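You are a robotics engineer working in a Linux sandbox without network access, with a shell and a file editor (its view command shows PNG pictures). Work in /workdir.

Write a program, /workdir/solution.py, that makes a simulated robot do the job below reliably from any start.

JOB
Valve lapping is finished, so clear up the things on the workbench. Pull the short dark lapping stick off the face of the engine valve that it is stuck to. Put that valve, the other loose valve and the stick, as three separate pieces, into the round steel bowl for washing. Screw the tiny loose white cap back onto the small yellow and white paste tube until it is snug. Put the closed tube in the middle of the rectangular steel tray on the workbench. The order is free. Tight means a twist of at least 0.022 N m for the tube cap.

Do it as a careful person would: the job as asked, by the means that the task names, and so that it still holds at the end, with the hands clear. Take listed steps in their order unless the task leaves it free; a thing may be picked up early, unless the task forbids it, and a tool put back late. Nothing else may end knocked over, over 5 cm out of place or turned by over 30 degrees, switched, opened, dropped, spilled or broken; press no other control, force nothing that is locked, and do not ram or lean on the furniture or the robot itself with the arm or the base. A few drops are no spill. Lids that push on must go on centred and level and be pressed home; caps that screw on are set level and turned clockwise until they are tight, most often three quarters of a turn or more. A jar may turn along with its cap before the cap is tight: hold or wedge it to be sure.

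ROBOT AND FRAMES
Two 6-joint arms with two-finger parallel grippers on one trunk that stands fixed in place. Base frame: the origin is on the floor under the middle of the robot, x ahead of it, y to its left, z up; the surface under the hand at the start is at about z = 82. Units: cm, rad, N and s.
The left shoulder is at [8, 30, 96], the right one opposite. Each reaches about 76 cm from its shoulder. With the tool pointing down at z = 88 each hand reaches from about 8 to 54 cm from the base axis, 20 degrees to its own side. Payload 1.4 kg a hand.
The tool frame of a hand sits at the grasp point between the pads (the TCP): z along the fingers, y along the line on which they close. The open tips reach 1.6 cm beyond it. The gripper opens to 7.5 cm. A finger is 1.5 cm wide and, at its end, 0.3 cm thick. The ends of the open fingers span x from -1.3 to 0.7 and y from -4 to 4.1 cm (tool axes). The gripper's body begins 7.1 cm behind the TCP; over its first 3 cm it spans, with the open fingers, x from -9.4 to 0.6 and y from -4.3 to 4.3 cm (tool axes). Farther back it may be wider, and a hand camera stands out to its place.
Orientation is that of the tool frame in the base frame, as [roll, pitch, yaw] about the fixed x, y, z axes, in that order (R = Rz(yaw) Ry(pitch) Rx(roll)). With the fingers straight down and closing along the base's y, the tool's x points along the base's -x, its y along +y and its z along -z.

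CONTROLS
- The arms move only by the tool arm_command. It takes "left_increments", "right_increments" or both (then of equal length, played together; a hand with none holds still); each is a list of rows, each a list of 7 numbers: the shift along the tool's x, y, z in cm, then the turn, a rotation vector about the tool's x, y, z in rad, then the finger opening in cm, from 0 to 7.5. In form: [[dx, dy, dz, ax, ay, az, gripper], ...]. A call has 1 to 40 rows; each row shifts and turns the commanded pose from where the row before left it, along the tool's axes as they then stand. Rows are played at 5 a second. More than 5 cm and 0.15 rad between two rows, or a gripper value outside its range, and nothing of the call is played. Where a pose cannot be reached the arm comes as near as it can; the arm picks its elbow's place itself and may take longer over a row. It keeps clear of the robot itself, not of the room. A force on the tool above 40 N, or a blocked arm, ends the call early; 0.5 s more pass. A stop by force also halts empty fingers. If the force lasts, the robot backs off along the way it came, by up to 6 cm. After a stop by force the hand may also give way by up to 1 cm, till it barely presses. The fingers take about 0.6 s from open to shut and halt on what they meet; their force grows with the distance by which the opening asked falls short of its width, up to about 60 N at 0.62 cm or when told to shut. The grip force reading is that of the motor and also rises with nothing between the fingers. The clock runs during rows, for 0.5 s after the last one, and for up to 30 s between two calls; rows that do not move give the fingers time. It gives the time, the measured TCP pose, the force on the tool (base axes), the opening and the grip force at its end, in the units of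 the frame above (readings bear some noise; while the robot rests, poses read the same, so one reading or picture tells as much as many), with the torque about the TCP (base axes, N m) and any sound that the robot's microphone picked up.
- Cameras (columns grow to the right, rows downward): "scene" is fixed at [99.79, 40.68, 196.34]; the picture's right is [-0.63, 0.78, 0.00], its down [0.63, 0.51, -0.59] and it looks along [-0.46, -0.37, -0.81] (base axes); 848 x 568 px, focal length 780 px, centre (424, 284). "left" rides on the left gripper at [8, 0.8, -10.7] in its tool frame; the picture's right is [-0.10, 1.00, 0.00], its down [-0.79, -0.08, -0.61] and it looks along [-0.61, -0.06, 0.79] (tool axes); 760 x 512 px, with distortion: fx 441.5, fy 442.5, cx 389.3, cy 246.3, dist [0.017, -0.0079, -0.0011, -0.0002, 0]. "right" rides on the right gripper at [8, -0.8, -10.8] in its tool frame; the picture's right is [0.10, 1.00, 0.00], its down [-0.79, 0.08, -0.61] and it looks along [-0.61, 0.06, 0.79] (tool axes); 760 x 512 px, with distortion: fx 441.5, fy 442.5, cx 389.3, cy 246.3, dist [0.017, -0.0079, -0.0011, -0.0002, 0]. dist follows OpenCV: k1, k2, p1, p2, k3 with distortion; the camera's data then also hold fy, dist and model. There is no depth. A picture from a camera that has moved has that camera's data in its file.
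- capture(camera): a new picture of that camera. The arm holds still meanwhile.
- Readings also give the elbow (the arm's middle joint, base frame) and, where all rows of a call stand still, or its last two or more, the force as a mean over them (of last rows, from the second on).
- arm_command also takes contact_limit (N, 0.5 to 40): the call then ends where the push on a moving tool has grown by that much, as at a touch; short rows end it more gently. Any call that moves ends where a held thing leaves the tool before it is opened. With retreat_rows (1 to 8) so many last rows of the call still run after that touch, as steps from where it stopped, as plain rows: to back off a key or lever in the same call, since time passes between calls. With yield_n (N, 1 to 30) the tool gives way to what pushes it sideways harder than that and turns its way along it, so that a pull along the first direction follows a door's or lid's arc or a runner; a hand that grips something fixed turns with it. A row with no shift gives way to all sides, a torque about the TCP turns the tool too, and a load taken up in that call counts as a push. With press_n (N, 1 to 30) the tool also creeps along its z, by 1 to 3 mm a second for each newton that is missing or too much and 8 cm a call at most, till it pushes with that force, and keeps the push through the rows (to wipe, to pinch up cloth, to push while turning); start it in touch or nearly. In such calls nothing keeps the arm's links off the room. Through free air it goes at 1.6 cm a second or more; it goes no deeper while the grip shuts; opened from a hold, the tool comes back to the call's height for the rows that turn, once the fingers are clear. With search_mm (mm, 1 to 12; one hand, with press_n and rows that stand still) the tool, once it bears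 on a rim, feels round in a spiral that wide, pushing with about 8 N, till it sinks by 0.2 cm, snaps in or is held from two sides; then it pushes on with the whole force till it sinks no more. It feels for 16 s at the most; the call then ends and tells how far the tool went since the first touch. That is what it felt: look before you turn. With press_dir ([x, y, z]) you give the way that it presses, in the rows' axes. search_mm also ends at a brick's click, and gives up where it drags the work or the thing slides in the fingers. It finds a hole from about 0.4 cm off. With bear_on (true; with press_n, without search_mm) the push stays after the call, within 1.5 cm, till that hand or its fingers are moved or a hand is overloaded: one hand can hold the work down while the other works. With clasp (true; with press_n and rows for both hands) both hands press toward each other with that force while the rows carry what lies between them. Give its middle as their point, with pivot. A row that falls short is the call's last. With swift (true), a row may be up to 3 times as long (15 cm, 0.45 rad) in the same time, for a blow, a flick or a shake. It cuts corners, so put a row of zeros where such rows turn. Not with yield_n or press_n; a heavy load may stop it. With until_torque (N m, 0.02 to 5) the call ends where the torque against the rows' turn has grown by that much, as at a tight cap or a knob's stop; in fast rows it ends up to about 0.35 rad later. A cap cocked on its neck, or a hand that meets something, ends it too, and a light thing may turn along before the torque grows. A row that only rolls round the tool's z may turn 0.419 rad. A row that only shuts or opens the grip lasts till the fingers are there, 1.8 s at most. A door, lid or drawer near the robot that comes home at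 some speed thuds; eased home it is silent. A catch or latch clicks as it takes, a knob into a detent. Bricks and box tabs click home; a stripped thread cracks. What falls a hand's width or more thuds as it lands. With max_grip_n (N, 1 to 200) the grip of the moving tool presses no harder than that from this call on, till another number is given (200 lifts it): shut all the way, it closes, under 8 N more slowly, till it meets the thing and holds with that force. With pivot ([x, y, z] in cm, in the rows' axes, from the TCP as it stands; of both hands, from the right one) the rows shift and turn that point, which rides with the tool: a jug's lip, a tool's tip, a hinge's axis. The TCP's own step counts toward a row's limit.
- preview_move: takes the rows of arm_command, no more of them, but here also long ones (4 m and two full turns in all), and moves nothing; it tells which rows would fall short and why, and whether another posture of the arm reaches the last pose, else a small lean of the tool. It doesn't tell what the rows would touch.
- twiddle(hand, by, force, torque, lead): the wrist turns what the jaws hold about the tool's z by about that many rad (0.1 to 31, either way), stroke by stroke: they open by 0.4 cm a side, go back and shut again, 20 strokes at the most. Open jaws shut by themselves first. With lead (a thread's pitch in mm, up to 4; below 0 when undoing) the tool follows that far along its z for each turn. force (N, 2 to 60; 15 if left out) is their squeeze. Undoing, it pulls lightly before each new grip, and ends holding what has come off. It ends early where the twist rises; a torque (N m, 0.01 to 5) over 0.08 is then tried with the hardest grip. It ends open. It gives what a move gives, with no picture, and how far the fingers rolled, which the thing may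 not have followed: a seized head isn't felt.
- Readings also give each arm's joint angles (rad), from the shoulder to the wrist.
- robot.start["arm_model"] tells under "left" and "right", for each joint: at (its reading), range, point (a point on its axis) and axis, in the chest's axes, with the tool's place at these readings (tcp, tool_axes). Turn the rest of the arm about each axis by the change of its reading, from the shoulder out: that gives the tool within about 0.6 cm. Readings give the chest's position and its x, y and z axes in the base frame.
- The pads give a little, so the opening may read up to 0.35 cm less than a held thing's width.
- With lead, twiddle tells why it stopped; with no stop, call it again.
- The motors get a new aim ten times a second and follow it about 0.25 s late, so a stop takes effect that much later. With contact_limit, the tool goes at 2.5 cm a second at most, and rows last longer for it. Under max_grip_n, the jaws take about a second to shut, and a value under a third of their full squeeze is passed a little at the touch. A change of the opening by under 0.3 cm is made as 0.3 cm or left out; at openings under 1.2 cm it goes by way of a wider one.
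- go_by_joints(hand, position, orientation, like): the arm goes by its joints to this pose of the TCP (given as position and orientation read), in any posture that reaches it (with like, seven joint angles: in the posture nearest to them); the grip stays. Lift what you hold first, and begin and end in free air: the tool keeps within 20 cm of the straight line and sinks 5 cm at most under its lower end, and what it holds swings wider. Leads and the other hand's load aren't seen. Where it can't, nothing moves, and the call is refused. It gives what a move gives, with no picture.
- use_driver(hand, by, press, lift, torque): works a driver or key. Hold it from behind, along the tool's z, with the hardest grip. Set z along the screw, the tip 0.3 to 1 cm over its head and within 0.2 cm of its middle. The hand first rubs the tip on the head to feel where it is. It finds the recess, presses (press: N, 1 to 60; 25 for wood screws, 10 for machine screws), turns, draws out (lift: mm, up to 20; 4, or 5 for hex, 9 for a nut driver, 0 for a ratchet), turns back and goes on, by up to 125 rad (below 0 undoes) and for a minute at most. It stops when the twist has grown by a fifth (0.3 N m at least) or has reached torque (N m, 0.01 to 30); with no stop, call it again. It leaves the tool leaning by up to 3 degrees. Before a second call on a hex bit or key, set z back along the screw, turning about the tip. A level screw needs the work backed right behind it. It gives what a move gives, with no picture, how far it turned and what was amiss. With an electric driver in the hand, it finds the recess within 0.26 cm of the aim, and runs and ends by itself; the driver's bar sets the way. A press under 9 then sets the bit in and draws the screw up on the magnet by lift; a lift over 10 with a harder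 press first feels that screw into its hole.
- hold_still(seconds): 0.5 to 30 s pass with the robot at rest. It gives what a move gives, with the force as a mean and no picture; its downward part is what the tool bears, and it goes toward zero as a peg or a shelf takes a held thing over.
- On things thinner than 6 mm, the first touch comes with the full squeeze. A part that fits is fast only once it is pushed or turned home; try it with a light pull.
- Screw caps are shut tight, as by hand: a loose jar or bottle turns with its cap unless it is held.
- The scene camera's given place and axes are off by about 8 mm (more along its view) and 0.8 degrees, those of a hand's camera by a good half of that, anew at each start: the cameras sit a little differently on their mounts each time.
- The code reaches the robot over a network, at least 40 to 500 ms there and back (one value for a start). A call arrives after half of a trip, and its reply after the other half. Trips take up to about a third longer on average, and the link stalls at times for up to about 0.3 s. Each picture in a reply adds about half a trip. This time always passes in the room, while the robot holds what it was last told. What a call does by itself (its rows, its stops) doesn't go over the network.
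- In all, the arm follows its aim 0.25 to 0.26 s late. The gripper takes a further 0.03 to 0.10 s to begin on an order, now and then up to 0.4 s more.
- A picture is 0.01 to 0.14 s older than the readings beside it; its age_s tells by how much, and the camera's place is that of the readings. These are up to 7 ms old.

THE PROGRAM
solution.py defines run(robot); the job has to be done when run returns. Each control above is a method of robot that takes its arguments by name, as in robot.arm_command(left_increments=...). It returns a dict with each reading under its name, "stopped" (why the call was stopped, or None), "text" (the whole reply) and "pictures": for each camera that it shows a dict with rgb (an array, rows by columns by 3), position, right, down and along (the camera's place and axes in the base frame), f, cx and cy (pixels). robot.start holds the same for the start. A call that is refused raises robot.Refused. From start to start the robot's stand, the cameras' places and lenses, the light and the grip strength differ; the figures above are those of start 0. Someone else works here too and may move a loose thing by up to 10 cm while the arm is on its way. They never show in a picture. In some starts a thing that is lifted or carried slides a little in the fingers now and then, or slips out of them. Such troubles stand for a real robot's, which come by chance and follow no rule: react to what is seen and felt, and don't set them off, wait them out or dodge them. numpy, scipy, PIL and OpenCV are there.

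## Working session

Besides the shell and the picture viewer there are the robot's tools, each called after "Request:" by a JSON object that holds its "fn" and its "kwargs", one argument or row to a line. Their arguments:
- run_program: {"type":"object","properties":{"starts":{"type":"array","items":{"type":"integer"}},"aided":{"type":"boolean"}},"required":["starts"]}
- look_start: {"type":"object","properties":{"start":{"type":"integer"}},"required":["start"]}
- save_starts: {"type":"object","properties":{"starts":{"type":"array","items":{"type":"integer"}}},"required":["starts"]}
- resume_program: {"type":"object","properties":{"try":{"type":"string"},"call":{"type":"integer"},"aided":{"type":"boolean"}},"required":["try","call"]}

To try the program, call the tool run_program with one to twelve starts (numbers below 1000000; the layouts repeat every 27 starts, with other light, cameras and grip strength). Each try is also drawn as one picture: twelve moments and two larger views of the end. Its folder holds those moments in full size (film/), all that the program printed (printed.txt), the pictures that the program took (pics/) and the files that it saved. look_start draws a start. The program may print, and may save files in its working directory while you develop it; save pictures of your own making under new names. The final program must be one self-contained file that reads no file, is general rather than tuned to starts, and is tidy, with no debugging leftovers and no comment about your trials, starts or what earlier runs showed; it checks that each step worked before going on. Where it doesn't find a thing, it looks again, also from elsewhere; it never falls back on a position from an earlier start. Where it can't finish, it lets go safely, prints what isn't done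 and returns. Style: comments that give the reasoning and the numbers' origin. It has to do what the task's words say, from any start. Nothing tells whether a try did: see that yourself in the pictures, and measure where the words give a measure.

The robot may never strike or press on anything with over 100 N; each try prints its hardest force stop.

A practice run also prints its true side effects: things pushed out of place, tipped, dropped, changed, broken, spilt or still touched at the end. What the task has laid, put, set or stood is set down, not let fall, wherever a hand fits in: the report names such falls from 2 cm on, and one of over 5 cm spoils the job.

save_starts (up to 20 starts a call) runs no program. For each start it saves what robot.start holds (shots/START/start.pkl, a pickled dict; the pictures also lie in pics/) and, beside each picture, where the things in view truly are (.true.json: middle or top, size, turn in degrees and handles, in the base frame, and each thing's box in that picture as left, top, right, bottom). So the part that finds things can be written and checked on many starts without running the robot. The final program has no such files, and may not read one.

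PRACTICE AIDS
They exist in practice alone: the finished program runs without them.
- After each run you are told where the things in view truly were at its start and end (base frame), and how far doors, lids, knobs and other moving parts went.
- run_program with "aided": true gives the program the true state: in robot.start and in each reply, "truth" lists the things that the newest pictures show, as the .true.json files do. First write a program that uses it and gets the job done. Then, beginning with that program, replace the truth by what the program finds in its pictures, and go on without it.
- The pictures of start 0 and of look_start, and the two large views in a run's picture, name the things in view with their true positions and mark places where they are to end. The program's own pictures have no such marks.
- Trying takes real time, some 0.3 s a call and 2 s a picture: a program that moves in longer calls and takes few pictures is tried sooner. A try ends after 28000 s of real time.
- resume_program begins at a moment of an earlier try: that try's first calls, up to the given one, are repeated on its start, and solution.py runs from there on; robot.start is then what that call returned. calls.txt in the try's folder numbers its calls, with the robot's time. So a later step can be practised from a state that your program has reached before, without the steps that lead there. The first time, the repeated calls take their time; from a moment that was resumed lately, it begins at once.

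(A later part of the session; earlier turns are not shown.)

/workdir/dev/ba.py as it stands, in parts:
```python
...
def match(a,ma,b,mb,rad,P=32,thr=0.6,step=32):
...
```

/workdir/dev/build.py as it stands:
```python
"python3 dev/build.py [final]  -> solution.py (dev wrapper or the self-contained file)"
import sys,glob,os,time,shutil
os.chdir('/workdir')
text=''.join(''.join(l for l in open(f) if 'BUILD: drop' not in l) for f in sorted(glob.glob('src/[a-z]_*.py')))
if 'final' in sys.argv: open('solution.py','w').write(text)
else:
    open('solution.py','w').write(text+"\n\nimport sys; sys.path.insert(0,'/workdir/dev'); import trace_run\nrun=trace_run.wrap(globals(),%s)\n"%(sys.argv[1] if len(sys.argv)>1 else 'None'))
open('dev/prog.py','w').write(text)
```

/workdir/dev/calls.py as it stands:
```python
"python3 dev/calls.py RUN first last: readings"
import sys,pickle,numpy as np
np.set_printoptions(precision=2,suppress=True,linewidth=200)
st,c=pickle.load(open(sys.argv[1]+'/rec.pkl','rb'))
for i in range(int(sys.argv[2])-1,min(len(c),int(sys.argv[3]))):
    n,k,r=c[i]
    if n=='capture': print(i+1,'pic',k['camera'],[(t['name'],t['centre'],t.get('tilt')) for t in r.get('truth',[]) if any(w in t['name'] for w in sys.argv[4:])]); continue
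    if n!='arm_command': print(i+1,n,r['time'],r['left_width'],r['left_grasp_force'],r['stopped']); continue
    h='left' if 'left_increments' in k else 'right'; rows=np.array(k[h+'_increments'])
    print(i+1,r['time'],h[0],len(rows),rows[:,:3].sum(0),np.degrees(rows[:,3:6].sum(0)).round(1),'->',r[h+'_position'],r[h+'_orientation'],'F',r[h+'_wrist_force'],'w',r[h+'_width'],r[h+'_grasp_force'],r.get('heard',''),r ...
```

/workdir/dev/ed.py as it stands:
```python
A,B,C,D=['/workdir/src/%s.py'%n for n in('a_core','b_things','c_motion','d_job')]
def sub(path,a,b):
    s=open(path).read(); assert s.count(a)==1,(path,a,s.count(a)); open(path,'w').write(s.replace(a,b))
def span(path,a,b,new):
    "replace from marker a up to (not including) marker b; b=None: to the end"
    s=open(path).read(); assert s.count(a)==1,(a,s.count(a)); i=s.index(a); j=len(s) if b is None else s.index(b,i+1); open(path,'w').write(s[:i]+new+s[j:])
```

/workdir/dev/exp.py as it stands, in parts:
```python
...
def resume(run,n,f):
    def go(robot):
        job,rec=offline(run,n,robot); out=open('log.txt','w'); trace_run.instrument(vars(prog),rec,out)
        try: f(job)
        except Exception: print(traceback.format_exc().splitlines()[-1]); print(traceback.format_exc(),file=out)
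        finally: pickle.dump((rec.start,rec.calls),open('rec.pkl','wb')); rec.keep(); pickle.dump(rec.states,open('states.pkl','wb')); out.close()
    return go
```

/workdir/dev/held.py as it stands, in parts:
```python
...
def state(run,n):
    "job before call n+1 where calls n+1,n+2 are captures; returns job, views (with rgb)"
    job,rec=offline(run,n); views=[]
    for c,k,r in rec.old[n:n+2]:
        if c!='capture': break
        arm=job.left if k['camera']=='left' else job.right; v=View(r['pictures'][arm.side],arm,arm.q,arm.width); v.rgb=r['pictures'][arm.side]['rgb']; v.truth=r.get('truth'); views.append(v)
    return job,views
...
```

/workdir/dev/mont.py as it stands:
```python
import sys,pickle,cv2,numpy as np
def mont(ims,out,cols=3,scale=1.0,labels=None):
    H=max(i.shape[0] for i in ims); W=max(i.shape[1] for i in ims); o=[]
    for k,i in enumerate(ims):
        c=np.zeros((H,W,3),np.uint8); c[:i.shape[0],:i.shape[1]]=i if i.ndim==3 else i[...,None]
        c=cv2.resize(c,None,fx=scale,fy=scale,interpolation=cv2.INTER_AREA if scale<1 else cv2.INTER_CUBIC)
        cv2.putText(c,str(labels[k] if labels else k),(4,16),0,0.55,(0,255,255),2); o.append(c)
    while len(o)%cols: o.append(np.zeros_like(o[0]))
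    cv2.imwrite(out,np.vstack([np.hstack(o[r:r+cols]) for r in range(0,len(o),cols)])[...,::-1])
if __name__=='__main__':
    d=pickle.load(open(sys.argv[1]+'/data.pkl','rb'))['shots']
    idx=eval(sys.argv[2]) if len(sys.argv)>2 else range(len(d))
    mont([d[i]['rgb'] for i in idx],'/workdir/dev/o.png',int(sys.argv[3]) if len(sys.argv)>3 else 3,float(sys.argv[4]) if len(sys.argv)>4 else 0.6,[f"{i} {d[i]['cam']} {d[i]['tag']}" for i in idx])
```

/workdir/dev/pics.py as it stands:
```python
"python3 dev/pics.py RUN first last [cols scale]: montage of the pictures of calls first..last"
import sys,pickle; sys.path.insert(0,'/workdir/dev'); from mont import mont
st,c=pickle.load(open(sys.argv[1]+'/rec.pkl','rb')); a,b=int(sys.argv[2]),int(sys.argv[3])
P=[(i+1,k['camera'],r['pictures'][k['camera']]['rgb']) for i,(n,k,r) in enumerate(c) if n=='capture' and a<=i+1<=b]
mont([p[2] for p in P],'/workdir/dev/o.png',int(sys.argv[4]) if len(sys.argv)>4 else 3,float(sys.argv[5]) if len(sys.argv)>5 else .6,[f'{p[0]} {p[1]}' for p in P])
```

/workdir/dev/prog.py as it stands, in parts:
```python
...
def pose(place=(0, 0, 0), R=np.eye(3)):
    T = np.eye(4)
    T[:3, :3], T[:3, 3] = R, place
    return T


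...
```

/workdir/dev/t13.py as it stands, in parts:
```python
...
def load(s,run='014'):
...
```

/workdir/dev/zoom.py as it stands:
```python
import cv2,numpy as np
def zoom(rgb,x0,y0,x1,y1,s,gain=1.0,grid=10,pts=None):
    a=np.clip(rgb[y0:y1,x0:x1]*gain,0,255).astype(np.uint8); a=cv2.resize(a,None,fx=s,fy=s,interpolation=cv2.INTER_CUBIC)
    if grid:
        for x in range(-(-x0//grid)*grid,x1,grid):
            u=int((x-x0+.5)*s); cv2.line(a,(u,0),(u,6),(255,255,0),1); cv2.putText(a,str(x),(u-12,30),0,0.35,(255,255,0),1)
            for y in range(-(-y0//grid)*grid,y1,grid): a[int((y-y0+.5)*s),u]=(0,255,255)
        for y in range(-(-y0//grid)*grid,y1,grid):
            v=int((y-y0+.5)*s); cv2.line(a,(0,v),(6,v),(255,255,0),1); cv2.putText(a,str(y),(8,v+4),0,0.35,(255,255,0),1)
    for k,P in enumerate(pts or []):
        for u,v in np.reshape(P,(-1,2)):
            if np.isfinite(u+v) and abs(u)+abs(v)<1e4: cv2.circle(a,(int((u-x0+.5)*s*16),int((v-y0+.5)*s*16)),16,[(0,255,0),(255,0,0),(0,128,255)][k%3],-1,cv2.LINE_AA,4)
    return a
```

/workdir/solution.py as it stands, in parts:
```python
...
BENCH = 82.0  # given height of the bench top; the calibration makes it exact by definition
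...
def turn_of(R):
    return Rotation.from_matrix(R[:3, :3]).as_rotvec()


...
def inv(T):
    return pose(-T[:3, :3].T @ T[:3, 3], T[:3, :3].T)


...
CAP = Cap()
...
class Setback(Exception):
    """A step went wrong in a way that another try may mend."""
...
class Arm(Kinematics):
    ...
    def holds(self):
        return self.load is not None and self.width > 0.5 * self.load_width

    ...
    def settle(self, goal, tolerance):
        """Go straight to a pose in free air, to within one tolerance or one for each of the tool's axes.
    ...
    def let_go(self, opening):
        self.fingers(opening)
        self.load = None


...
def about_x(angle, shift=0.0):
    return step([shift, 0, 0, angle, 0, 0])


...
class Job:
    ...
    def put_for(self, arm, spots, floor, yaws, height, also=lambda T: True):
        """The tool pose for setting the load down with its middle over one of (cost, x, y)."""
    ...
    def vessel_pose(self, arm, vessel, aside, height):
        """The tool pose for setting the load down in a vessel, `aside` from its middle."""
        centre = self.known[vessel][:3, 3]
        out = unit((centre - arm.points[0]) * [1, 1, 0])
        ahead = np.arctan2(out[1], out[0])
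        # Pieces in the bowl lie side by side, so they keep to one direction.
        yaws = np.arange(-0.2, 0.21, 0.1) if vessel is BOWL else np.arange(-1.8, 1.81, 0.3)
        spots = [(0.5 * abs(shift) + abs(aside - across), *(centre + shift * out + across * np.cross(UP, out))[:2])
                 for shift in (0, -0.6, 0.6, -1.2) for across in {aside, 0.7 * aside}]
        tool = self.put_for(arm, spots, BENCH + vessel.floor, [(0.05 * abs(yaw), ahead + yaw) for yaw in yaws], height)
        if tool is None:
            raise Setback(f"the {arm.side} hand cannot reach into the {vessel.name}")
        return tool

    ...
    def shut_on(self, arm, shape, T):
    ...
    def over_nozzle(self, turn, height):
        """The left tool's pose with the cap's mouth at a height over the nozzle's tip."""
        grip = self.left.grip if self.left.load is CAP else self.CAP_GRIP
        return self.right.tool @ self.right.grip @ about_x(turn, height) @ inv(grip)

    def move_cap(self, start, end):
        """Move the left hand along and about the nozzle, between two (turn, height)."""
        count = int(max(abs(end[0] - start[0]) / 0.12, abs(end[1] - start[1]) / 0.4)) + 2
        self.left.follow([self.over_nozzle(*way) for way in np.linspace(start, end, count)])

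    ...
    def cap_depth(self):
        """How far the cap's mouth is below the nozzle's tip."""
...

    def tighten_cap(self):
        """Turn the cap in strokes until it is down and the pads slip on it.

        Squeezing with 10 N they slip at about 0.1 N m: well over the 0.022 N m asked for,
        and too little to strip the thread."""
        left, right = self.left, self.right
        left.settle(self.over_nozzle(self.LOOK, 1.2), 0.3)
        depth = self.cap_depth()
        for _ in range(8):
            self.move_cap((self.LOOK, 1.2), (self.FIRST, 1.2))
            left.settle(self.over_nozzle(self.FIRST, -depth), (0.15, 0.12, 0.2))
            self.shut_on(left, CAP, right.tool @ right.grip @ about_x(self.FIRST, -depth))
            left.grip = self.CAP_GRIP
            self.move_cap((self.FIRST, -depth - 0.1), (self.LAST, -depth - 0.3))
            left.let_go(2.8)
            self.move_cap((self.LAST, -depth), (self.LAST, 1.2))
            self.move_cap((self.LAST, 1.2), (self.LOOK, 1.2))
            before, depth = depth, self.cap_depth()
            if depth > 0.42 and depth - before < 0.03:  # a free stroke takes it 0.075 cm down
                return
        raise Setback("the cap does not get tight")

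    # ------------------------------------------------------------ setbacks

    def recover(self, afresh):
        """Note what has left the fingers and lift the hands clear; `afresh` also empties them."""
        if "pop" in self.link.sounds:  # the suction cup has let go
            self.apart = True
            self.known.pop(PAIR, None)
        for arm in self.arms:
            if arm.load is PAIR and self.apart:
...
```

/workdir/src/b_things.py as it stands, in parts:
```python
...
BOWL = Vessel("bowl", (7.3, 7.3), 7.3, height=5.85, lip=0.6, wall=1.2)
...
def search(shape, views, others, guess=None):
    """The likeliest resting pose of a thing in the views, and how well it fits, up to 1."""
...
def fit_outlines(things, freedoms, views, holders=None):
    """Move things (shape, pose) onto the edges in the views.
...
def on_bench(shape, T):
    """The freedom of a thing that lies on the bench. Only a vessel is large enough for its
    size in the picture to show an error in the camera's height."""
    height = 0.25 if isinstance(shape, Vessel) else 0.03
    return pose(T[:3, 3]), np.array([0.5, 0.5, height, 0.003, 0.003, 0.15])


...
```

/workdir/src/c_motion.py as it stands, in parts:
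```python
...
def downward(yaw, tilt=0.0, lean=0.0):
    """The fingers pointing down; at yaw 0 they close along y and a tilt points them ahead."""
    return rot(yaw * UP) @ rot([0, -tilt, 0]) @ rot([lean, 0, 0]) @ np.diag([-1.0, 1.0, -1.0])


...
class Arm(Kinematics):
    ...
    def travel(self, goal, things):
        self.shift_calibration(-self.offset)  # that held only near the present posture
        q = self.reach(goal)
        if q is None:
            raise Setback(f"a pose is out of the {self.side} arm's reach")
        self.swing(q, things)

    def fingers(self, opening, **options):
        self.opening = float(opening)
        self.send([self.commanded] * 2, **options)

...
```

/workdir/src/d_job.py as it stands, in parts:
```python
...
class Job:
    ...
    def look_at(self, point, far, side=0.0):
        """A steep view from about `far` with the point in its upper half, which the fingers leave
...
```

```bash
cd /workdir; python3 dev/calls.py runs/024_start14 79 85 'steel wash bowl' 'lapping stick' 'exhaust valve'| cut -c1-330; python3 dev/calls.py runs/024_start12 36 40 'steel wash bowl' 'exhaust valve'| cut -c1-300;  python3 dev/calls.py runs/024_start12 188 192 'small steel tray' 'valve paste tube'| cut -c1-300; python3 - <<'E'
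import sys; sys.path.insert(0,'/workdir/dev')
from held import *
for run,n,sh in(('024_start14',79,BOWL),('024_start14',87,BOWL),('024_start12',35,BOWL),('024_start1',35,BOWL)):
    job,V=state(run,n-1)
    if not V: print('no view',run,n); continue
    T,f=search(sh,V[:1],{},job.known[sh]); print(run,fit_outlines([(sh,T)],[on_bench(sh,T)],V[:1])[0][0][:3,3])
E
python3 dev/pics.py runs/024_start14 79 87 3 1
```

```text
79 pic left [('steel wash bowl', [63.0, 22.9, 85.0], 0), ('exhaust valve', [63.5, 25.1, 83.0], 83), ('lapping stick', [63.3, 22.9, 92.2], 106)]
80 189.6 l 6 [ 3.5  -2.61  6.18] [2.  6.4 1.3] -> [63.39, 21.68, 86.6] [2.791, 0.443, 2.791] F [-15.7, 2.7, -2.2] w 0.68 40.7  
81 190.4 l 1 [0.16 0.   0.24] [-0.8  0.2  0.8] -> [63.37, 21.75, 86.19] [2.777, 0.433, 2.788] F [-6.7, 2.1, -0.4] w 0.68 40.5  
82 191.6 l 3 [-0.3   0.1  -0.04] [ 0.6 -1.4 -0.8] -> [63.36, 21.8, 85.3] [2.782, 0.435, 2.786] F [11.1, -2.8, 1.1] w 0.68 40.9  
83 192.7 l 2 [0. 0. 0.] [0. 0. 0.] -> [63.32, 21.82, 85.41] [2.782, 0.44, 2.784] F [-3.1, 1.2, -1.6] w 1.87 0.0  
84 193.7 l 2 [-0.63  0.4  -1.39] [-0.8 -0.8 -0.4] -> [63.31, 21.7, 86.47] [2.777, 0.445, 2.784] F [14.4, -3.8, 0.5] w 1.87 0.0  
85 195.3 l 5 [-2.96  2.44 -5.81] [-1.1 -5.1 -1.2] -> [63.14, 21.86, 93.39] [2.749, 0.543, 2.775] F [3.7, -1.0, -0.9] w 1.87 0.1  
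36 109.2 l 6 [ 3.63 -0.94  6.46] [0.6 7.6 0.8] -> [61.61, 30.15, 85.32] [2.974, 0.372, 3.038] F [-7.4, 0.9, -1.3] w 0.38 36.1  
37 110.0 l 1 [-0.75  0.27 -0.52] [-0.5 -1.6 -0.3] -> [61.9, 30.31, 85.63] [2.974, 0.386, 3.04] F [-8.0, 0.4, -1.4] w 0.38 35.3  
38 111.2 l 3 [ 0.86 -0.53  1.19] [0.  0.9 0.3] -> [61.81, 30.16, 84.33] [2.97, 0.382, 3.037] F [7.1, 0.1, 1.0] w 0.38 35.9  
39 112.3 l 2 [0. 0. 0.] [0. 0. 0.] -> [61.88, 30.24, 84.36] [2.969, 0.382, 3.037] F [4.0, -0.2, 1.0] w 1.58 0.1  
40 113.3 l 2 [-0.48  0.38 -1.39] [ 0.5  0.3 -0.3] -> [61.58, 30.29, 85.43] [2.974, 0.371, 3.04] F [-6.2, 0.1, -1.9] w 1.58 0.0  
188 pic right [('valve paste tube', [61.2, -11.8, 90.0], 89), ('small steel tray', [61.0, -12.0, 84.0], 0)]
189 429.6 r 4 [-0.49  2.44  5.15] [-7.7 -0.4 -0.2] -> [61.23, -13.17, 85.53] [-2.834, -0.077, -1.349] F [-11.3, -4.7, -1.3] w 2.58 16.2  
190 430.8 r 3 [-0.21 -0.33 -0.03] [ 1.6  0.6 -0.7] -> [61.25, -13.04, 84.59] [-2.829, -0.082, -1.344] F [9.2, 3.6, 0.4] w 2.59 16.6  
191 432.8 r 2 [0. 0. 0.] [0. 0. 0.] -> [61.44, -12.95, 84.7] [-2.82, -0.08, -1.344] F [1.3, 0.5, 0.0] w 3.79 0.1  
192 433.8 r 2 [ 0.48 -0.44 -1.39] [0.8 0.1 0.8] -> [61.27, -13.3, 85.63] [-2.821, -0.084, -1.351] F [12.9, 6.8, 0.5] w 3.79 0.1  
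024_start14 [62.75 24.41 82.15]
024_start14 [62.76 24.27 82.17]
024_start12 [63.19 27.62 81.88]
024_start1 [61.75 20.29 82.14]
```

View /workdir/dev/o.png

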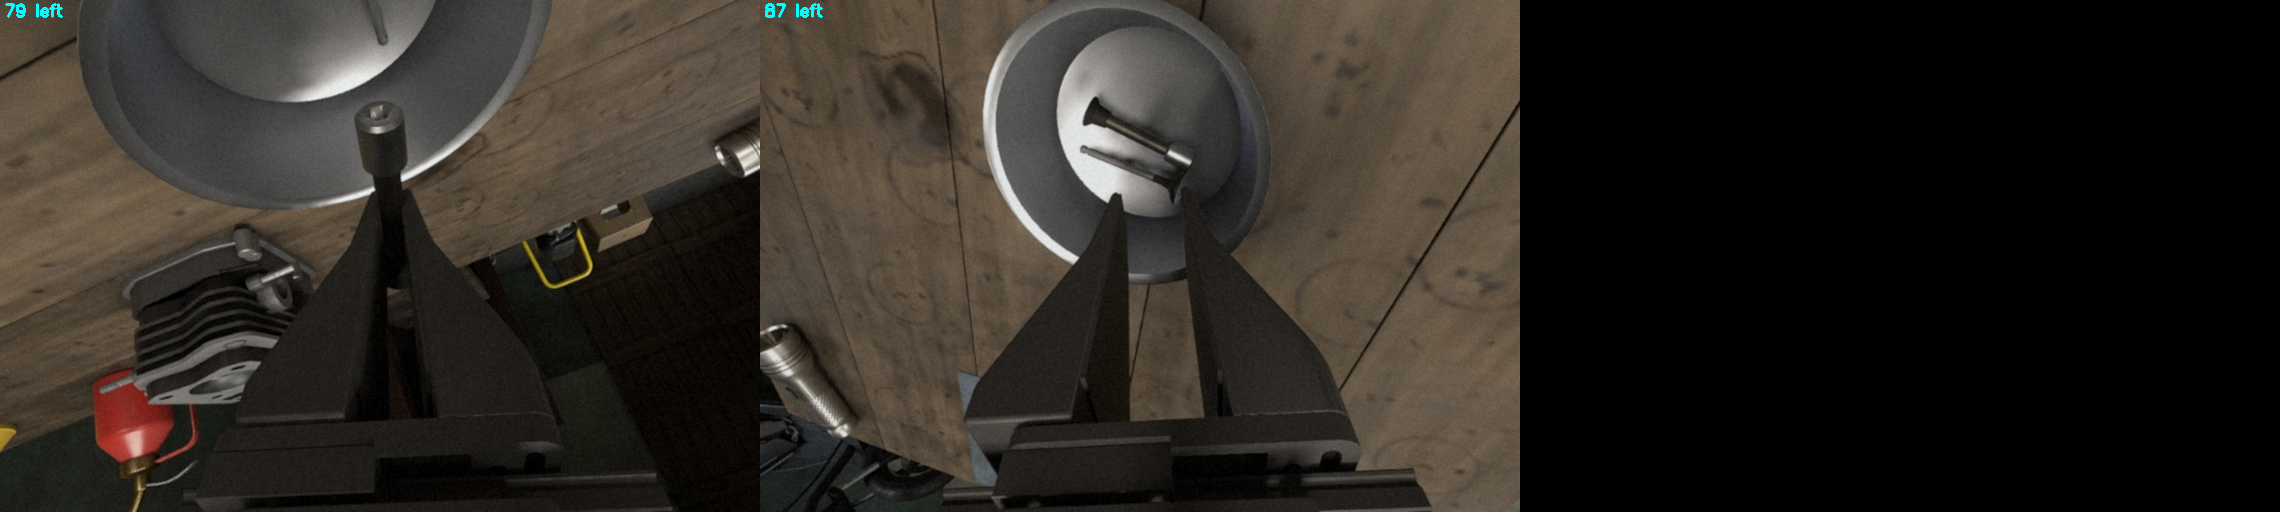

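```bash
cd /workdir; python3 - <<'E'
import pickle,numpy as np
for run,a,b in (('024_start14',79,87),('024_start12',35,42),('024_start12',188,194)):
    s,c=pickle.load(open(f'runs/{run}/rec.pkl','rb'))
    for n in range(a,b+1):
        k,_,r=c[n-1]; print(run,n,k,[(t['name'][-9:],t['centre'],t['tilt']) for t in r['truth'] if t['name'] in('steel wash bowl','lapping stick','exhaust valve') and a<100 or a>100 and t['name'] in('small steel tray','valve paste tube')])
E
```

```text
024_start14 79 capture [('wash bowl', [63.0, 22.9, 85.0], 0), ('ust valve', [63.5, 25.1, 83.0], 83), ('ing stick', [63.3, 22.9, 92.2], 106)]
024_start14 80 arm_command [('wash bowl', [63.0, 22.9, 85.0], 0), ('ust valve', [63.5, 25.1, 83.0], 83), ('ing stick', [63.0, 22.7, 84.9], 99)]
024_start14 81 arm_command [('wash bowl', [63.0, 22.9, 85.0], 0), ('ust valve', [63.5, 25.1, 83.0], 83), ('ing stick', [63.0, 23.0, 84.5], 99)]
024_start14 82 arm_command [('wash bowl', [63.0, 22.9, 85.0], 0), ('ust valve', [63.5, 25.1, 83.1], 83), ('ing stick', [63.0, 22.9, 83.5], 98)]
024_start14 83 arm_command [('wash bowl', [63.0, 22.5, 85.0], 0), ('ust valve', [63.5, 24.8, 83.0], 83), ('ing stick', [63.0, 22.5, 83.2], 92)]
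024_start14 84 arm_command [('wash bowl', [63.0, 22.5, 85.0], 0), ('ust valve', [63.5, 24.8, 83.0], 83), ('ing stick', [63.1, 22.7, 83.1], 92)]
024_start14 85 arm_command [('wash bowl', [63.0, 22.5, 85.0], 0), ('ust valve', [63.5, 24.8, 83.0], 83), ('ing stick', [63.1, 22.7, 83.1], 92)]
024_start14 86 arm_command [('wash bowl', [63.0, 22.5, 85.0], 0), ('ust valve', [63.5, 24.8, 83.0], 83), ('ing stick', [63.1, 22.7, 83.1], 92)]
024_start14 87 capture [('wash bowl', [63.0, 22.5, 85.0], 0), ('ust valve', [63.5, 24.8, 83.0], 83), ('ing stick', [63.1, 22.7, 83.1], 92)]
024_start12 35 capture [('wash bowl', [63.0, 28.0, 85.0], 0), ('ust valve', [63.5, 29.9, 92.3], 95), ('ing stick', [45.9, 18.2, 82.9], 95)]
024_start12 36 arm_command [('wash bowl', [63.0, 28.0, 85.0], 0), ('ust valve', [63.1, 30.0, 84.3], 87), ('ing stick', [45.9, 18.2, 82.9], 95)]
024_start12 37 arm_command [('wash bowl', [63.0, 28.0, 85.0], 0), ('ust valve', [63.4, 30.2, 84.6], 87), ('ing stick', [45.9, 18.2, 82.9], 95)]
024_start12 38 arm_command [('wash bowl', [63.0, 28.0, 85.0], 0), ('ust valve', [63.3, 30.2, 83.3], 87), ('ing stick', [45.9, 18.2, 82.9], 95)]
024_start12 39 arm_command [('wash bowl', [63.0, 27.8, 85.0], 0), ('ust valve', [63.4, 30.0, 83.0], 83), ('ing stick', [45.9, 18.2, 82.9], 95)]
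024_start12 40 arm_command [('wash bowl', [63.0, 27.8, 85.0], 0), ('ust valve', [63.3, 30.0, 83.0], 83), ('ing stick', [45.9, 18.2, 82.9], 95)]
024_start12 41 arm_command [('wash bowl', [63.0, 27.8, 85.0], 0), ('ust valve', [63.3, 30.0, 83.0], 83), ('ing stick', [45.9, 18.2, 82.9], 95)]
024_start12 42 arm_command [('wash bowl', [63.0, 27.8, 85.0], 0), ('ust valve', [63.3, 30.0, 83.0], 83), ('ing stick', [45.9, 18.2, 82.9], 95)]
024_start12 188 capture [('aste tube', [61.2, -11.8, 90.0], 89), ('teel tray', [61.0, -12.0, 84.0], 0)]
024_start12 189 arm_command [('aste tube', [61.1, -11.8, 84.6], 89), ('teel tray', [61.0, -12.0, 84.0], 0)]
024_start12 190 arm_command [('aste tube', [61.1, -11.9, 83.5], 90), ('teel tray', [61.0, -12.0, 84.0], 0)]
024_start12 191 arm_command [('aste tube', [61.2, -11.8, 83.1], 87), ('teel tray', [60.8, -12.1, 84.0], 0)]
024_start12 192 arm_command [('aste tube', [61.2, -11.8, 83.1], 87), ('teel tray', [60.8, -12.1, 84.0], 0)]
024_start12 193 arm_command [('aste tube', [61.2, -11.8, 83.1], 87), ('teel tray', [60.8, -12.1, 84.0], 0)]
024_start12 194 arm_command [('aste tube', [61.2, -11.8, 83.1], 87), ('teel tray', [60.8, -12.1, 84.0], 0)]
```

```bash
cd /workdir; cat > dev/t47.py <<'E'
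"cap depth sequence with the cap's true turn against the tube in between"
import sys,pickle,glob,re,numpy as np
for f in sorted(glob.glob(sys.argv[1])):
    s,calls=pickle.load(open(f+'/rec.pkl','rb')); out=[]; last=None
    for l in open(f+'/log.txt'):
        m=re.match(r'\s*(\d+).*cap in right.*fit ([\d.]+) \| cap on tube \[\s*([-\d.]+)',l)
        if m:
            tr={t['name']:t for t in calls[int(m[1])-1][2].get('truth') or []}
            y=tr['tube cap']['yaw']-tr['valve paste tube']['yaw'] if 'tube cap' in tr and 'valve paste tube' in tr else np.nan
            out.append(('' if last is None else '(%3.0f) '%((last-y+20)%360-20))+'%.2f'%-float(m[3])); last=y
        m=re.search(r'move_cap -125>-260.*Tz ([-\d.]+)',l)
        if m and out: out.append('T%.2f'%float(m[1]))
        if 'STOP' in l and out: out.append('STOP')
    print(f[5:],' '.join(out))
E
python3 dev/t47.py 'runs/02[124]*'
```

```text
021_start0 0.32 T-0.05 (135) 0.41 T-0.07 (134) 0.48 T-0.10 (130) 0.56 T-0.21 (  8) 0.56
021_start2 0.32 T-0.07 (135) 0.37 T-0.04 (138) 0.44 T-0.10 (130) 0.57 T-0.04 (  3) 0.55
021_start3 0.32 T-0.08 (136) 0.41 T-0.06 (137) 0.49 T-0.10 (132) 0.58 T-0.12 (  2) 0.59
021_start6 0.28 T-0.08 (133) 0.38 T-0.04 (132) 0.46 T-0.13 (135) 0.53 T-0.10 (  4) 0.55
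022_start1 
022_start10 0.29 T-0.07 (136) 0.42 T-0.05 (134) 0.49 T-0.11 (131) 0.57 T-0.16 (  5) 0.58
022_start11 0.34 T-0.07 (135) 0.41 T-0.08 (134) 0.49 T-0.11 (134) 0.55 STOP (  0) 0.56 T-0.12 (  0) 0.58
022_start4 0.32 T-0.08 (135) 0.40 T-0.01 (132) 0.46 T-0.11 (133) 0.56 T-0.12 (  3) 0.56
022_start5 0.30 T-0.05 (134) 0.41 T-0.09 (135) 0.49 T-0.12 (130) 0.56 T-0.18 (  7) 0.59
022_start7 0.29 T-0.07 (136) 0.39 T-0.07 (138) 0.49 T-0.14 (131) 0.58 T-0.12 (  3) 0.59
022_start8 0.27 T-0.05 (136) 0.34 T-0.05 (137) 0.44 T-0.12 (132) 0.48 T-0.16 (  2) 0.47
022_start9 0.29 T-0.05 (139) 0.39 T-0.04 (135) 0.48 T-0.13 (124) 0.50
024_start1 0.29 T-0.06 (138) 0.38 T-0.07 (132) 0.47 T-0.10 (131) 0.56 T-0.09 (  2) 0.58
024_start12 0.29 T-0.08 (136) 0.36 T0.02 (138) 0.47 T-0.11 (127) 0.55 T-0.06 (  6) 0.57
024_start13 0.31 T-0.05 (134) 0.41 T0.01 (138) 0.49 T-0.09 (132) 0.59 STOP (  3) 0.59 STOP (  0) 0.54 T-0.06 (  0) 0.55
024_start14 0.27 T-0.06 (135) 0.32 T-0.03 (135) 0.44 T-0.08 (131) 0.54 STOP (  5) 0.51 T-0.13 (  2) 0.53
024_start15 0.30 T-0.07 (137) 0.37 T-0.10 (135) 0.46 T-0.11 (129) 0.55 T-0.07 (  5) 0.54
024_start16 0.27 T-0.09 (130) 0.37 T-0.03 (133) 0.46 T-0.07 (138) 0.52 T-0.10 (  2) 0.56 T-0.18 (  0) 0.56
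```

```bash
cd /workdir; cat > /tmp/e.py <<'E'
import sys; sys.path.insert(0,'/workdir/dev')
from ed import *
span(D,"    def tighten_cap(self):","    # ------------------------------------------------------------ setbacks",'''    def turn_cap(self, depth):
        """Give the cap one clockwise stroke. Returns how far the fingers turned on it."""
        left, right = self.left, self.right
        self.move_cap((self.LOOK, 1.2), (self.FIRST, 1.2))
        left.settle(self.over_nozzle(self.FIRST, -depth), (0.15, 0.12, 0.2))
        self.shut_on(left, CAP, right.tool @ right.grip @ about_x(self.FIRST, -depth))
        left.grip, first = self.CAP_GRIP, left.tool
        try:
            self.move_cap((self.FIRST, -depth - 0.1), (self.LAST, -depth - 0.3))
        except Setback:
            if left.holds():  # otherwise the pads have just slid off the cap, which its thread holds
                raise
        turned = np.linalg.norm(turn_of(left.tool @ inv(first)))
        left.let_go(2.8)
        self.move_cap((self.FIRST - turned, -depth), (self.LAST, 1.2))
        self.move_cap((self.LAST, 1.2), (self.LOOK, 1.2))
        return turned

    def tighten_cap(self):
        """Turn the cap in strokes until it is down and the pads slip on it.

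        Squeezing with 10 N they slip at about 0.1 N m: well over the 0.022 N m asked for,
        and too little to strip the thread. A free cap sinks 0.13 cm in 3.8 rad and seats
        about 0.55 cm deep; the depth is measured to some 0.02 cm."""
        self.left.settle(self.over_nozzle(self.LOOK, 1.2), 0.3)
        turned, depth, earlier = 0.0, self.cap_depth(), []
        for _ in range(10):
            earlier.append((turned, depth))
            turned += self.turn_cap(depth)
            depth = self.cap_depth()
            if depth > 0.42 and any(turned - then > 3.8 and depth - was < 0.05 for then, was in earlier):
                return
        raise Setback("the cap does not get tight")

''')
sub(D,'''        tool = self.put_for(arm, spots, BENCH + vessel.floor, [(0.05 * abs(yaw), ahead + yaw) for yaw in yaws], height)
''','''        floor = BENCH + vessel.floor + 0.2  # this far out, the hand's height is known to about that
        tool = self.put_for(arm, spots, floor, [(0.05 * abs(yaw), ahead + yaw) for yaw in yaws], height)
''')
E
python3 /tmp/e.py; python3 dev/build.py final; cp solution.py dev/solution_025_final.py
```

```text
(no output)
```

Request:
{"fn": "run_program", "kwargs": {
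  "starts": [40,41,42,43,44]
}}

```text
start 40: the program ran to its end; ended at 514 s after 200 calls; force stops 0; side effects: none; picture: runs/025_start40/film.png
truly, at the start (base frame, cm): intake valve middle [46.9, 10.4, 83.5], turned -90.0 degrees; steel wash bowl middle [58.0, 23.0, 85.0], turned -90.0 degrees; exhaust valve middle [42.9, 20.2, 82.6], turned 148.0 degrees; lapping stick middle [40.9, 13.2, 82.9], turned -90.0 degrees; valve paste tube middle [40.0, -11.1, 82.9], turned 90.0 degrees; small steel tray middle [56.0, -17.0, 84.0], turned -90.0 degrees; wire brush middle [37.4, -43.6, 82.8], turned -90.0 degrees; paint brush middle [60.0, -43.0, 82.7], turned -70.0 degrees; tube cap middle [40.0, 5.0, 82.4], turned -90.0 degrees; cotton rag middle [62.8, 62.6, 82.1], its own corners [[52.0, 73.3, 82.2], [52.1, 51.7, 82.2], [73.9, 51.8, 82.1], [73.5, 73.8, 82.2]], 98% lying open
truly, at the end (base frame, cm): intake valve middle [58.1, 20.8, 83.1], turned -96.0 degrees; steel wash bowl middle [58.0, 23.0, 85.0], turned -90.0 degrees; exhaust valve middle [58.8, 25.0, 83.1], turned 67.0 degrees; lapping stick middle [58.5, 23.0, 83.2], turned -94.0 degrees; valve paste tube middle [56.2, -17.5, 83.1], turned -79.0 degrees; small steel tray middle [56.0, -17.0, 84.0], turned -90.0 degrees; wire brush middle [37.4, -43.6, 82.8], turned -90.0 degrees; tube cap middle [56.1, -14.5, 83.2], turned 117.0 degrees; right workbench drawer middle [44.7, -26.8, 67.0], slid to 0.0 (shut 0.0, open 32.0); paint brush middle [60.0, -43.0, 82.7], turned -70.0 degrees
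truly, parts that move: left workbench drawer slides from 0 (shut) to 320 (open) mm: 0 at the start, 0 to 0 on the way, 0 at the end; right workbench drawer slides from 0 (shut) to 320 (open) mm: 0 at the start, 0 to 0 on the way, 0 at the end
The job is done.

start 41: the program ran to its end; ended at 512 s after 200 calls; force stops 0; side effects: none; picture: runs/025_start41/film.png
truly, at the start (base frame, cm): intake valve middle [51.9, 10.4, 83.5], turned -90.0 degrees; steel wash bowl middle [63.0, 23.0, 85.0], turned -90.0 degrees; exhaust valve middle [47.9, 20.2, 82.6], turned 148.0 degrees; lapping stick middle [45.9, 13.2, 82.9], turned -90.0 degrees; valve paste tube middle [45.0, -11.1, 82.9], turned 90.0 degrees; small steel tray middle [61.0, -17.0, 84.0], turned -90.0 degrees; wire brush middle [42.4, -43.6, 82.8], turned -90.0 degrees; tube cap middle [45.0, 5.0, 82.4], turned -90.0 degrees; paint brush middle [65.0, -43.0, 82.7], turned -70.0 degrees; cotton rag middle [67.8, 62.6, 82.1], its own corners [[57.0, 73.3, 82.2], [57.1, 51.7, 82.2], [78.9, 51.8, 82.1], [78.5, 73.8, 82.2]], 98% lying open
truly, at the end (base frame, cm): intake valve middle [62.8, 21.0, 83.1], turned -94.0 degrees; steel wash bowl middle [63.0, 23.0, 85.0], turned -90.0 degrees; exhaust valve middle [63.6, 25.1, 83.0], turned 55.0 degrees; lapping stick middle [63.0, 23.9, 83.2], turned -88.0 degrees; valve paste tube middle [61.2, -16.7, 83.1], turned 107.0 degrees; small steel tray middle [61.0, -17.0, 84.0], turned -90.0 degrees; wire brush middle [42.4, -43.6, 82.8], turned -90.0 degrees; tube cap middle [61.5, -19.6, 83.2], turned -106.0 degrees; right workbench drawer middle [49.7, -26.8, 67.0], slid to 0.0 (shut 0.0, open 32.0); left workbench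 drawer middle [49.7, 31.7, 67.0], slid to 0.0 (shut 0.0, open 32.0); paint brush middle [65.0, -43.0, 82.7], turned -70.0 degrees
truly, parts that move: left workbench drawer slides from 0 (shut) to 320 (open) mm: 0 at the start, 0 to 0 on the way, 0 at the end; right workbench drawer slides from 0 (shut) to 320 (open) mm: 0 at the start, 0 to 0 on the way, 0 at the end
The job is done.

start 42: the program ran to its end; ended at 485 s after 213 calls; force stops 0; side effects: none; picture: runs/025_start42/film.png
truly, at the start (base frame, cm): intake valve middle [46.9, 5.4, 83.5], turned -90.0 degrees; steel wash bowl middle [58.0, 18.0, 85.0], turned -90.0 degrees; exhaust valve middle [42.9, 15.2, 82.6], turned 148.0 degrees; lapping stick middle [40.9, 8.2, 82.9], turned -90.0 degrees; valve paste tube middle [40.0, -16.1, 82.9], turned 90.0 degrees; small steel tray middle [56.0, -22.0, 84.0], turned -90.0 degrees; wire brush middle [37.4, -48.6, 82.8], turned -90.0 degrees; paint brush middle [60.0, -48.0, 82.7], turned -70.0 degrees; tube cap middle [40.0, 0.0, 82.4], turned -90.0 degrees; cotton rag middle [62.8, 57.6, 82.1], its own corners [[52.0, 68.3, 82.2], [52.1, 46.7, 82.2], [73.9, 46.8, 82.1], [73.5, 68.8, 82.2]], 98% lying open
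truly, at the end (base frame, cm): intake valve middle [57.6, 16.0, 83.1], turned -105.0 degrees; steel wash bowl middle [58.0, 18.0, 85.0], turned -90.0 degrees; exhaust valve middle [58.5, 20.2, 83.1], turned 118.0 degrees; lapping stick middle [58.6, 18.3, 83.1], turned -101.0 degrees; valve paste tube middle [56.2, -22.4, 83.1], turned -68.0 degrees; small steel tray middle [56.0, -22.0, 84.0], turned -90.0 degrees; wire brush middle [37.4, -48.6, 82.8], turned -90.0 degrees; tube cap middle [55.7, -19.5, 83.2], turned 172.0 degrees; right workbench drawer middle [44.7, -31.8, 67.0], slid to 0.0 (shut 0.0, open 32.0); paint brush middle [60.0, -48.0, 82.7], turned -70.0 degrees
truly, parts that move: left workbench drawer slides from 0 (shut) to 320 (open) mm: 0 at the start, 0 to 0 on the way, 0 at the end; right workbench drawer slides from 0 (shut) to 320 (open) mm: 0 at the start, 0 to 0 on the way, 0 at the end
The job is done.

start 43: the program ran to its end; ended at 507 s after 232 calls; force stops 0; side effects: none; picture: runs/025_start43/film.png
truly, at the start (base frame, cm): intake valve middle [51.9, 5.4, 83.5], turned -90.0 degrees; steel wash bowl middle [63.0, 18.0, 85.0], turned -90.0 degrees; exhaust valve middle [47.9, 15.2, 82.6], turned 148.0 degrees; lapping stick middle [45.9, 8.2, 82.9], turned -90.0 degrees; valve paste tube middle [45.0, -16.1, 82.9], turned 90.0 degrees; small steel tray middle [61.0, -22.0, 84.0], turned -90.0 degrees; wire brush middle [42.4, -48.6, 82.8], turned -90.0 degrees; tube cap middle [45.0, 0.0, 82.4], turned -90.0 degrees; paint brush middle [65.0, -48.0, 82.7], turned -70.0 degrees; cotton rag middle [67.8, 57.6, 82.1], its own corners [[57.0, 68.3, 82.2], [57.1, 46.7, 82.2], [78.9, 46.8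, 82.1], [78.5, 68.8, 82.2]], 98% lying open
truly, at the end (base frame, cm): intake valve middle [62.7, 15.8, 83.1], turned -102.0 degrees; steel wash bowl middle [63.0, 18.0, 85.0], turned -90.0 degrees; exhaust valve middle [63.9, 19.7, 83.0], turned 59.0 degrees; lapping stick middle [62.3, 18.1, 83.1], turned 73.0 degrees; valve paste tube middle [61.7, -21.8, 83.1], turned 121.0 degrees; small steel tray middle [61.0, -22.0, 84.0], turned -90.0 degrees; wire brush middle [42.4, -48.6, 82.8], turned -90.0 degrees; tube cap middle [62.8, -24.6, 83.2], turned 21.0 degrees; right workbench drawer middle [49.7, -31.8, 67.0], slid to 0.0 (shut 0.0, open 32.0); left workbench drawer middle [49.7, 26.7, 67.0], slid to 0.0 (shut 0.0, open 32.0); paint brush middle [65.0, -48.0, 82.7], turned -70.0 degrees
truly, parts that move: left workbench drawer slides from 0 (shut) to 320 (open) mm: 0 at the start, 0 to 0 on the way, 0 at the end; right workbench drawer slides from 0 (shut) to 320 (open) mm: 0 at the start, 0 to 0 on the way, 0 at the end
Setback: the left arm stopped (stopped in row 30 (left hand): the held thing left the tool; the commanded pose is now the measured one).
The job is done.

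start 44: the program ran to its end; ended at 520 s after 207 calls; force stops 0; side effects: none; picture: runs/025_start44/film.png
truly, at the start (base frame, cm): intake valve middle [51.9, 15.4, 83.5], turned -90.0 degrees; steel wash bowl middle [63.0, 28.0, 85.0], turned -90.0 degrees; exhaust valve middle [47.9, 25.2, 82.6], turned 148.0 degrees; lapping stick middle [45.9, 18.2, 82.9], turned -90.0 degrees; valve paste tube middle [45.0, -6.1, 82.9], turned 90.0 degrees; small steel tray middle [61.0, -12.0, 84.0], turned -90.0 degrees; wire brush middle [42.4, -38.6, 82.8], turned -90.0 degrees; tube cap middle [45.0, 10.0, 82.4], turned -90.0 degrees; left workbench drawer middle [49.7, 36.7, 67.0], slid to 0.0 (shut 0.0, open 32.0)
truly, at the end (base frame, cm): intake valve middle [63.2, 26.1, 83.1], turned -78.0 degrees; steel wash bowl middle [63.0, 28.0, 85.0], turned -90.0 degrees; exhaust valve middle [63.1, 30.1, 83.0], turned 55.0 degrees; lapping stick middle [63.7, 28.0, 83.2], turned -84.0 degrees; valve paste tube middle [61.7, -12.4, 83.1], turned -78.0 degrees; small steel tray middle [61.0, -12.0, 84.0], turned -90.0 degrees; wire brush middle [42.4, -38.6, 82.8], turned -90.0 degrees; left workbench drawer middle [49.7, 36.7, 67.0], slid to 0.0 (shut 0.0, open 32.0); right workbench drawer middle [49.7, -21.8, 67.0], slid to 0.0 (shut 0.0, open 32.0); paint brush middle [65.0, -38.0, 82.7], turned -70.0 degrees; tube cap middle [61.6, -9.5, 83.2], turned 26.0 degrees
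truly, parts that move: left workbench drawer slides from 0 (shut) to 320 (open) mm: 0 at the start, 0 to 0 on the way, 0 at the end; right workbench drawer slides from 0 (shut) to 320 (open) mm: 0 at the start, 0 to 0 on the way, 0 at the end
The job is done.
```

View /workdir/runs/025_start43/film.png

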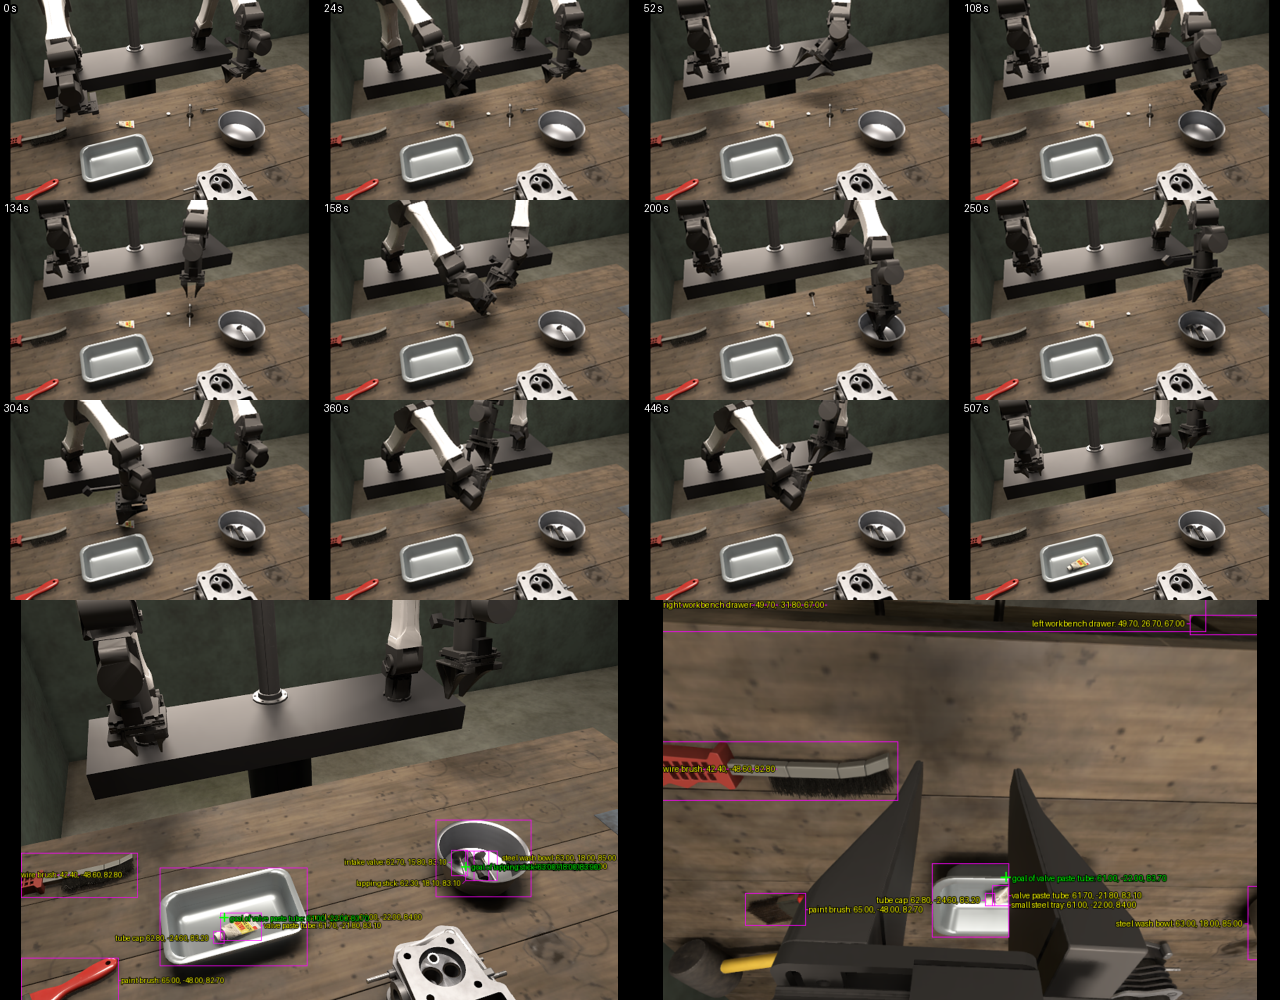

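```bash
cd /workdir; ls runs/025_start43; grep -n -i -B3 -A3 "left the\|thud" runs/025_start43/calls.txt | cut -c1-200 | head -30
```

```text
calls.txt
film
film.png
pics
printed.txt
solution.py
```

```bash
cd /workdir; head -3 runs/025_start43/calls.txt; sed -n 60,135p runs/025_start43/calls.txt | cut -c1-70 | awk '{printf "%s | ", $0} END {print ""}' | cut -c1-3500; ls runs/025_start43/pics | grep png | tr '\n' ' '
```

```text
1 2.4 s arm_command
2 2.4 s capture
3 7.5 s arm_command
60 158.3 s arm_command | 61 158.3 s capture | 62 158.4 s capture | 63 160.2 s arm_command | 64 161.0 s arm_command | 65 161.7 s arm_command | 66 162.5 s arm_command | 67 163.3 s arm_command | 68 164.0 s arm_command | 69 164.8 s arm_command | 70 166.0 s arm_command | 71 168.0 s arm_command | 72 168.0 s capture | 73 168.1 s capture | 74 170.6 s arm_command | 75 174.7 s arm_command | 76 178.1 s arm_command | 77 179.0 s arm_command | 78 179.8 s arm_command | 79 181.0 s arm_command | 80 182.2 s arm_command | 81 183.1 s arm_command | 82 184.3 s arm_command | 83 190.2 s arm_command | 84 193.8 s arm_command | 85 193.9 s capture | 86 197.8 s arm_command | 87 199.2 s arm_command | 88 200.3 s arm_command | 89 201.3 s arm_command | 90 203.1 s arm_command | 91 209.1 s arm_command | 92 209.2 s capture | 93 220.8 s arm_command | 94 220.9 s capture | 95 224.1 s arm_command | 96 225.9 s arm_command | 97 226.0 s capture | 98 227.6 s arm_command | 99 228.9 s arm_command | 100 233.8 s arm_command | 101 233.9 s capture | 102 238.0 s arm_command | 103 238.8 s arm_command | 104 240.2 s arm_command | 105 241.3 s arm_command | 106 242.3 s arm_command | 107 244.0 s arm_command | 108 250.3 s arm_command | 109 250.3 s capture | 110 267.1 s arm_command | 111 270.9 s arm_command | 112 270.9 s capture | 113 273.3 s arm_command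 | 114 275.1 s arm_command | 115 275.2 s capture | 116 277.7 s arm_command | 117 279.1 s arm_command | 118 285.6 s arm_command | 119 286.8 s arm_command | 120 286.9 s capture | 121 288.9 s arm_command | 122 290.5 s arm_command | 123 290.6 s capture | 124 293.7 s arm_command | 125 295.1 s arm_command | 126 299.7 s arm_command | 127 299.7 s capture | 128 303.9 s arm_command | 129 304.7 s arm_command | 130 306.2 s arm_command | 131 306.3 s capture | 132 308.3 s arm_command | 133 311.9 s arm_command | 134 312.0 s capture | 135 318.9 s arm_command | 
000_left.png 000_right.png 000_scene.png 002_right.png 005_right.png 007_right.png 010_right.png 012_right.png 015_right.png 019_left.png 022_left.png 024_left.png 027_left.png 029_left.png 032_left.png 036_left.png 041_left.png 046_left.png 056_left.png 059_left.png 064_left.png 073_left.png 074_right.png 077_left.png 078_right.png 089_left.png 090_right.png 104_left.png 112_left.png 115_left.png 118_left.png 123_left.png 132_left.png 136_left.png 139_left.png 145_left.png 148_left.png 152_right.png 157_right.png 160_right.png 162_right.png 167_right.png 175_left.png 176_right.png 178_left.png 179_right.png 191_left.png 192_right.png 201_left.png 202_right.png 214_left.png 215_right.png 224_left.png 225_right.png 234_left.png 235_right.png 248_left.png 249_right.png 256_right.png 265_right.png 
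```

```bash
cd /workdir; grep -n -A3 "holds cap" runs/024_start15/log.txt | head -5; cat > solution.py <<'E'
import sys; sys.path.insert(0,'/workdir/dev')
from exp import *
def truth(job):
    job.left.fingers(job.left.opening)
    r=job.link.robot.capture(camera='scene'); t=[t for t in r['truth'] if t['name']=='tube cap']; print(len(job.link.robot.calls),t and (t[0]['centre'],t[0]['yaw'],t[0]['tilt'])); return t[0]
def f(job):
    L=job.left; L.grip0=L.grip
    # carry to screwing height and let it fall
    tool=pose([35,6,99],downward(0.5,0,0.35)); L.travel(tool,job.known); L.let_go(3); L.fingers(3); L.fingers(3); L.fingers(3)
    t=truth(job); t=truth(job)
    for far,side in((23,0),(18,1.3),(18,-1.3)):
        job.look_at(np.array(t['centre']),far,side)
run=resume('024_start15',int(open('/workdir/dev/n.txt').read()),f)
E
grep -m1 -A1 "holds cap" runs/024_start15/log.txt | tail -1 | awk '{print $1}' | tee dev/n.txt
```

```text
94:107   264s    holds cap [0.25 0.   1.89] [-0. -0. -1.] tip z 82.28
95-108   266s take right tube
96-111   274s    search tube [ 39.57 -14.43  -1.73] 0.79 [0]
97-112   278s    settle right [ 39.19 -16.8   86.18] miss [0.15 0.11 0.04] [ 0.4 -0.5 -0. ] q [ 0.46  0.51  1.67  0.95  1.58 -0.94] [1]
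--
108
```

Request:
{"fn": "resume_program", "kwargs": {
  "try": "024_start15",
  "call": 108,
  "aided": true
}}

```text
start 15: the program ran to its end; ended at 266 s after 0 calls; force stops 0; side effects: crate paste tube/cap is still touched; picture: runs/026_start15/film.png
truly, at the start (base frame, cm): intake valve middle [46.9, 5.4, 83.5], turned -90.0 degrees; steel wash bowl middle [58.0, 18.0, 85.0], turned -90.0 degrees; exhaust valve middle [42.9, 15.2, 82.6], turned 148.0 degrees; lapping stick middle [40.9, 8.2, 82.9], turned -90.0 degrees; valve paste tube middle [40.0, -16.1, 82.9], turned 90.0 degrees; small steel tray middle [56.0, -22.0, 84.0], turned -90.0 degrees; wire brush middle [37.4, -48.6, 82.8], turned -90.0 degrees; paint brush middle [60.0, -48.0, 82.7], turned -70.0 degrees; tube cap middle [40.0, 0.0, 82.4], turned -90.0 degrees; cotton rag middle [62.8, 57.6, 82.1], its own corners [[52.0, 68.3, 82.2], [52.1, 46.7, 82.2], [73.9, 46.8, 82.1], [73.5, 68.8, 82.2]], 98% lying open
truly, at the end (base frame, cm): intake valve middle [57.6, 15.9, 83.1], turned -101.0 degrees; steel wash bowl middle [58.0, 18.0, 85.0], turned -90.0 degrees; exhaust valve middle [58.5, 20.1, 83.1], turned -138.0 degrees; lapping stick middle [57.9, 17.7, 83.2], turned -77.0 degrees; valve paste tube middle [40.0, -16.1, 82.9], turned 90.0 degrees; small steel tray middle [56.0, -22.0, 84.0], turned -90.0 degrees; wire brush middle [37.4, -48.6, 82.8], turned -90.0 degrees; paint brush middle [60.0, -48.0, 82.7], turned -70.0 degrees; cylinder head middle [78.4, -0.5, 86.5], turned 180.0 degrees
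prog.Setback: a pose is out of the left arm's reach
```

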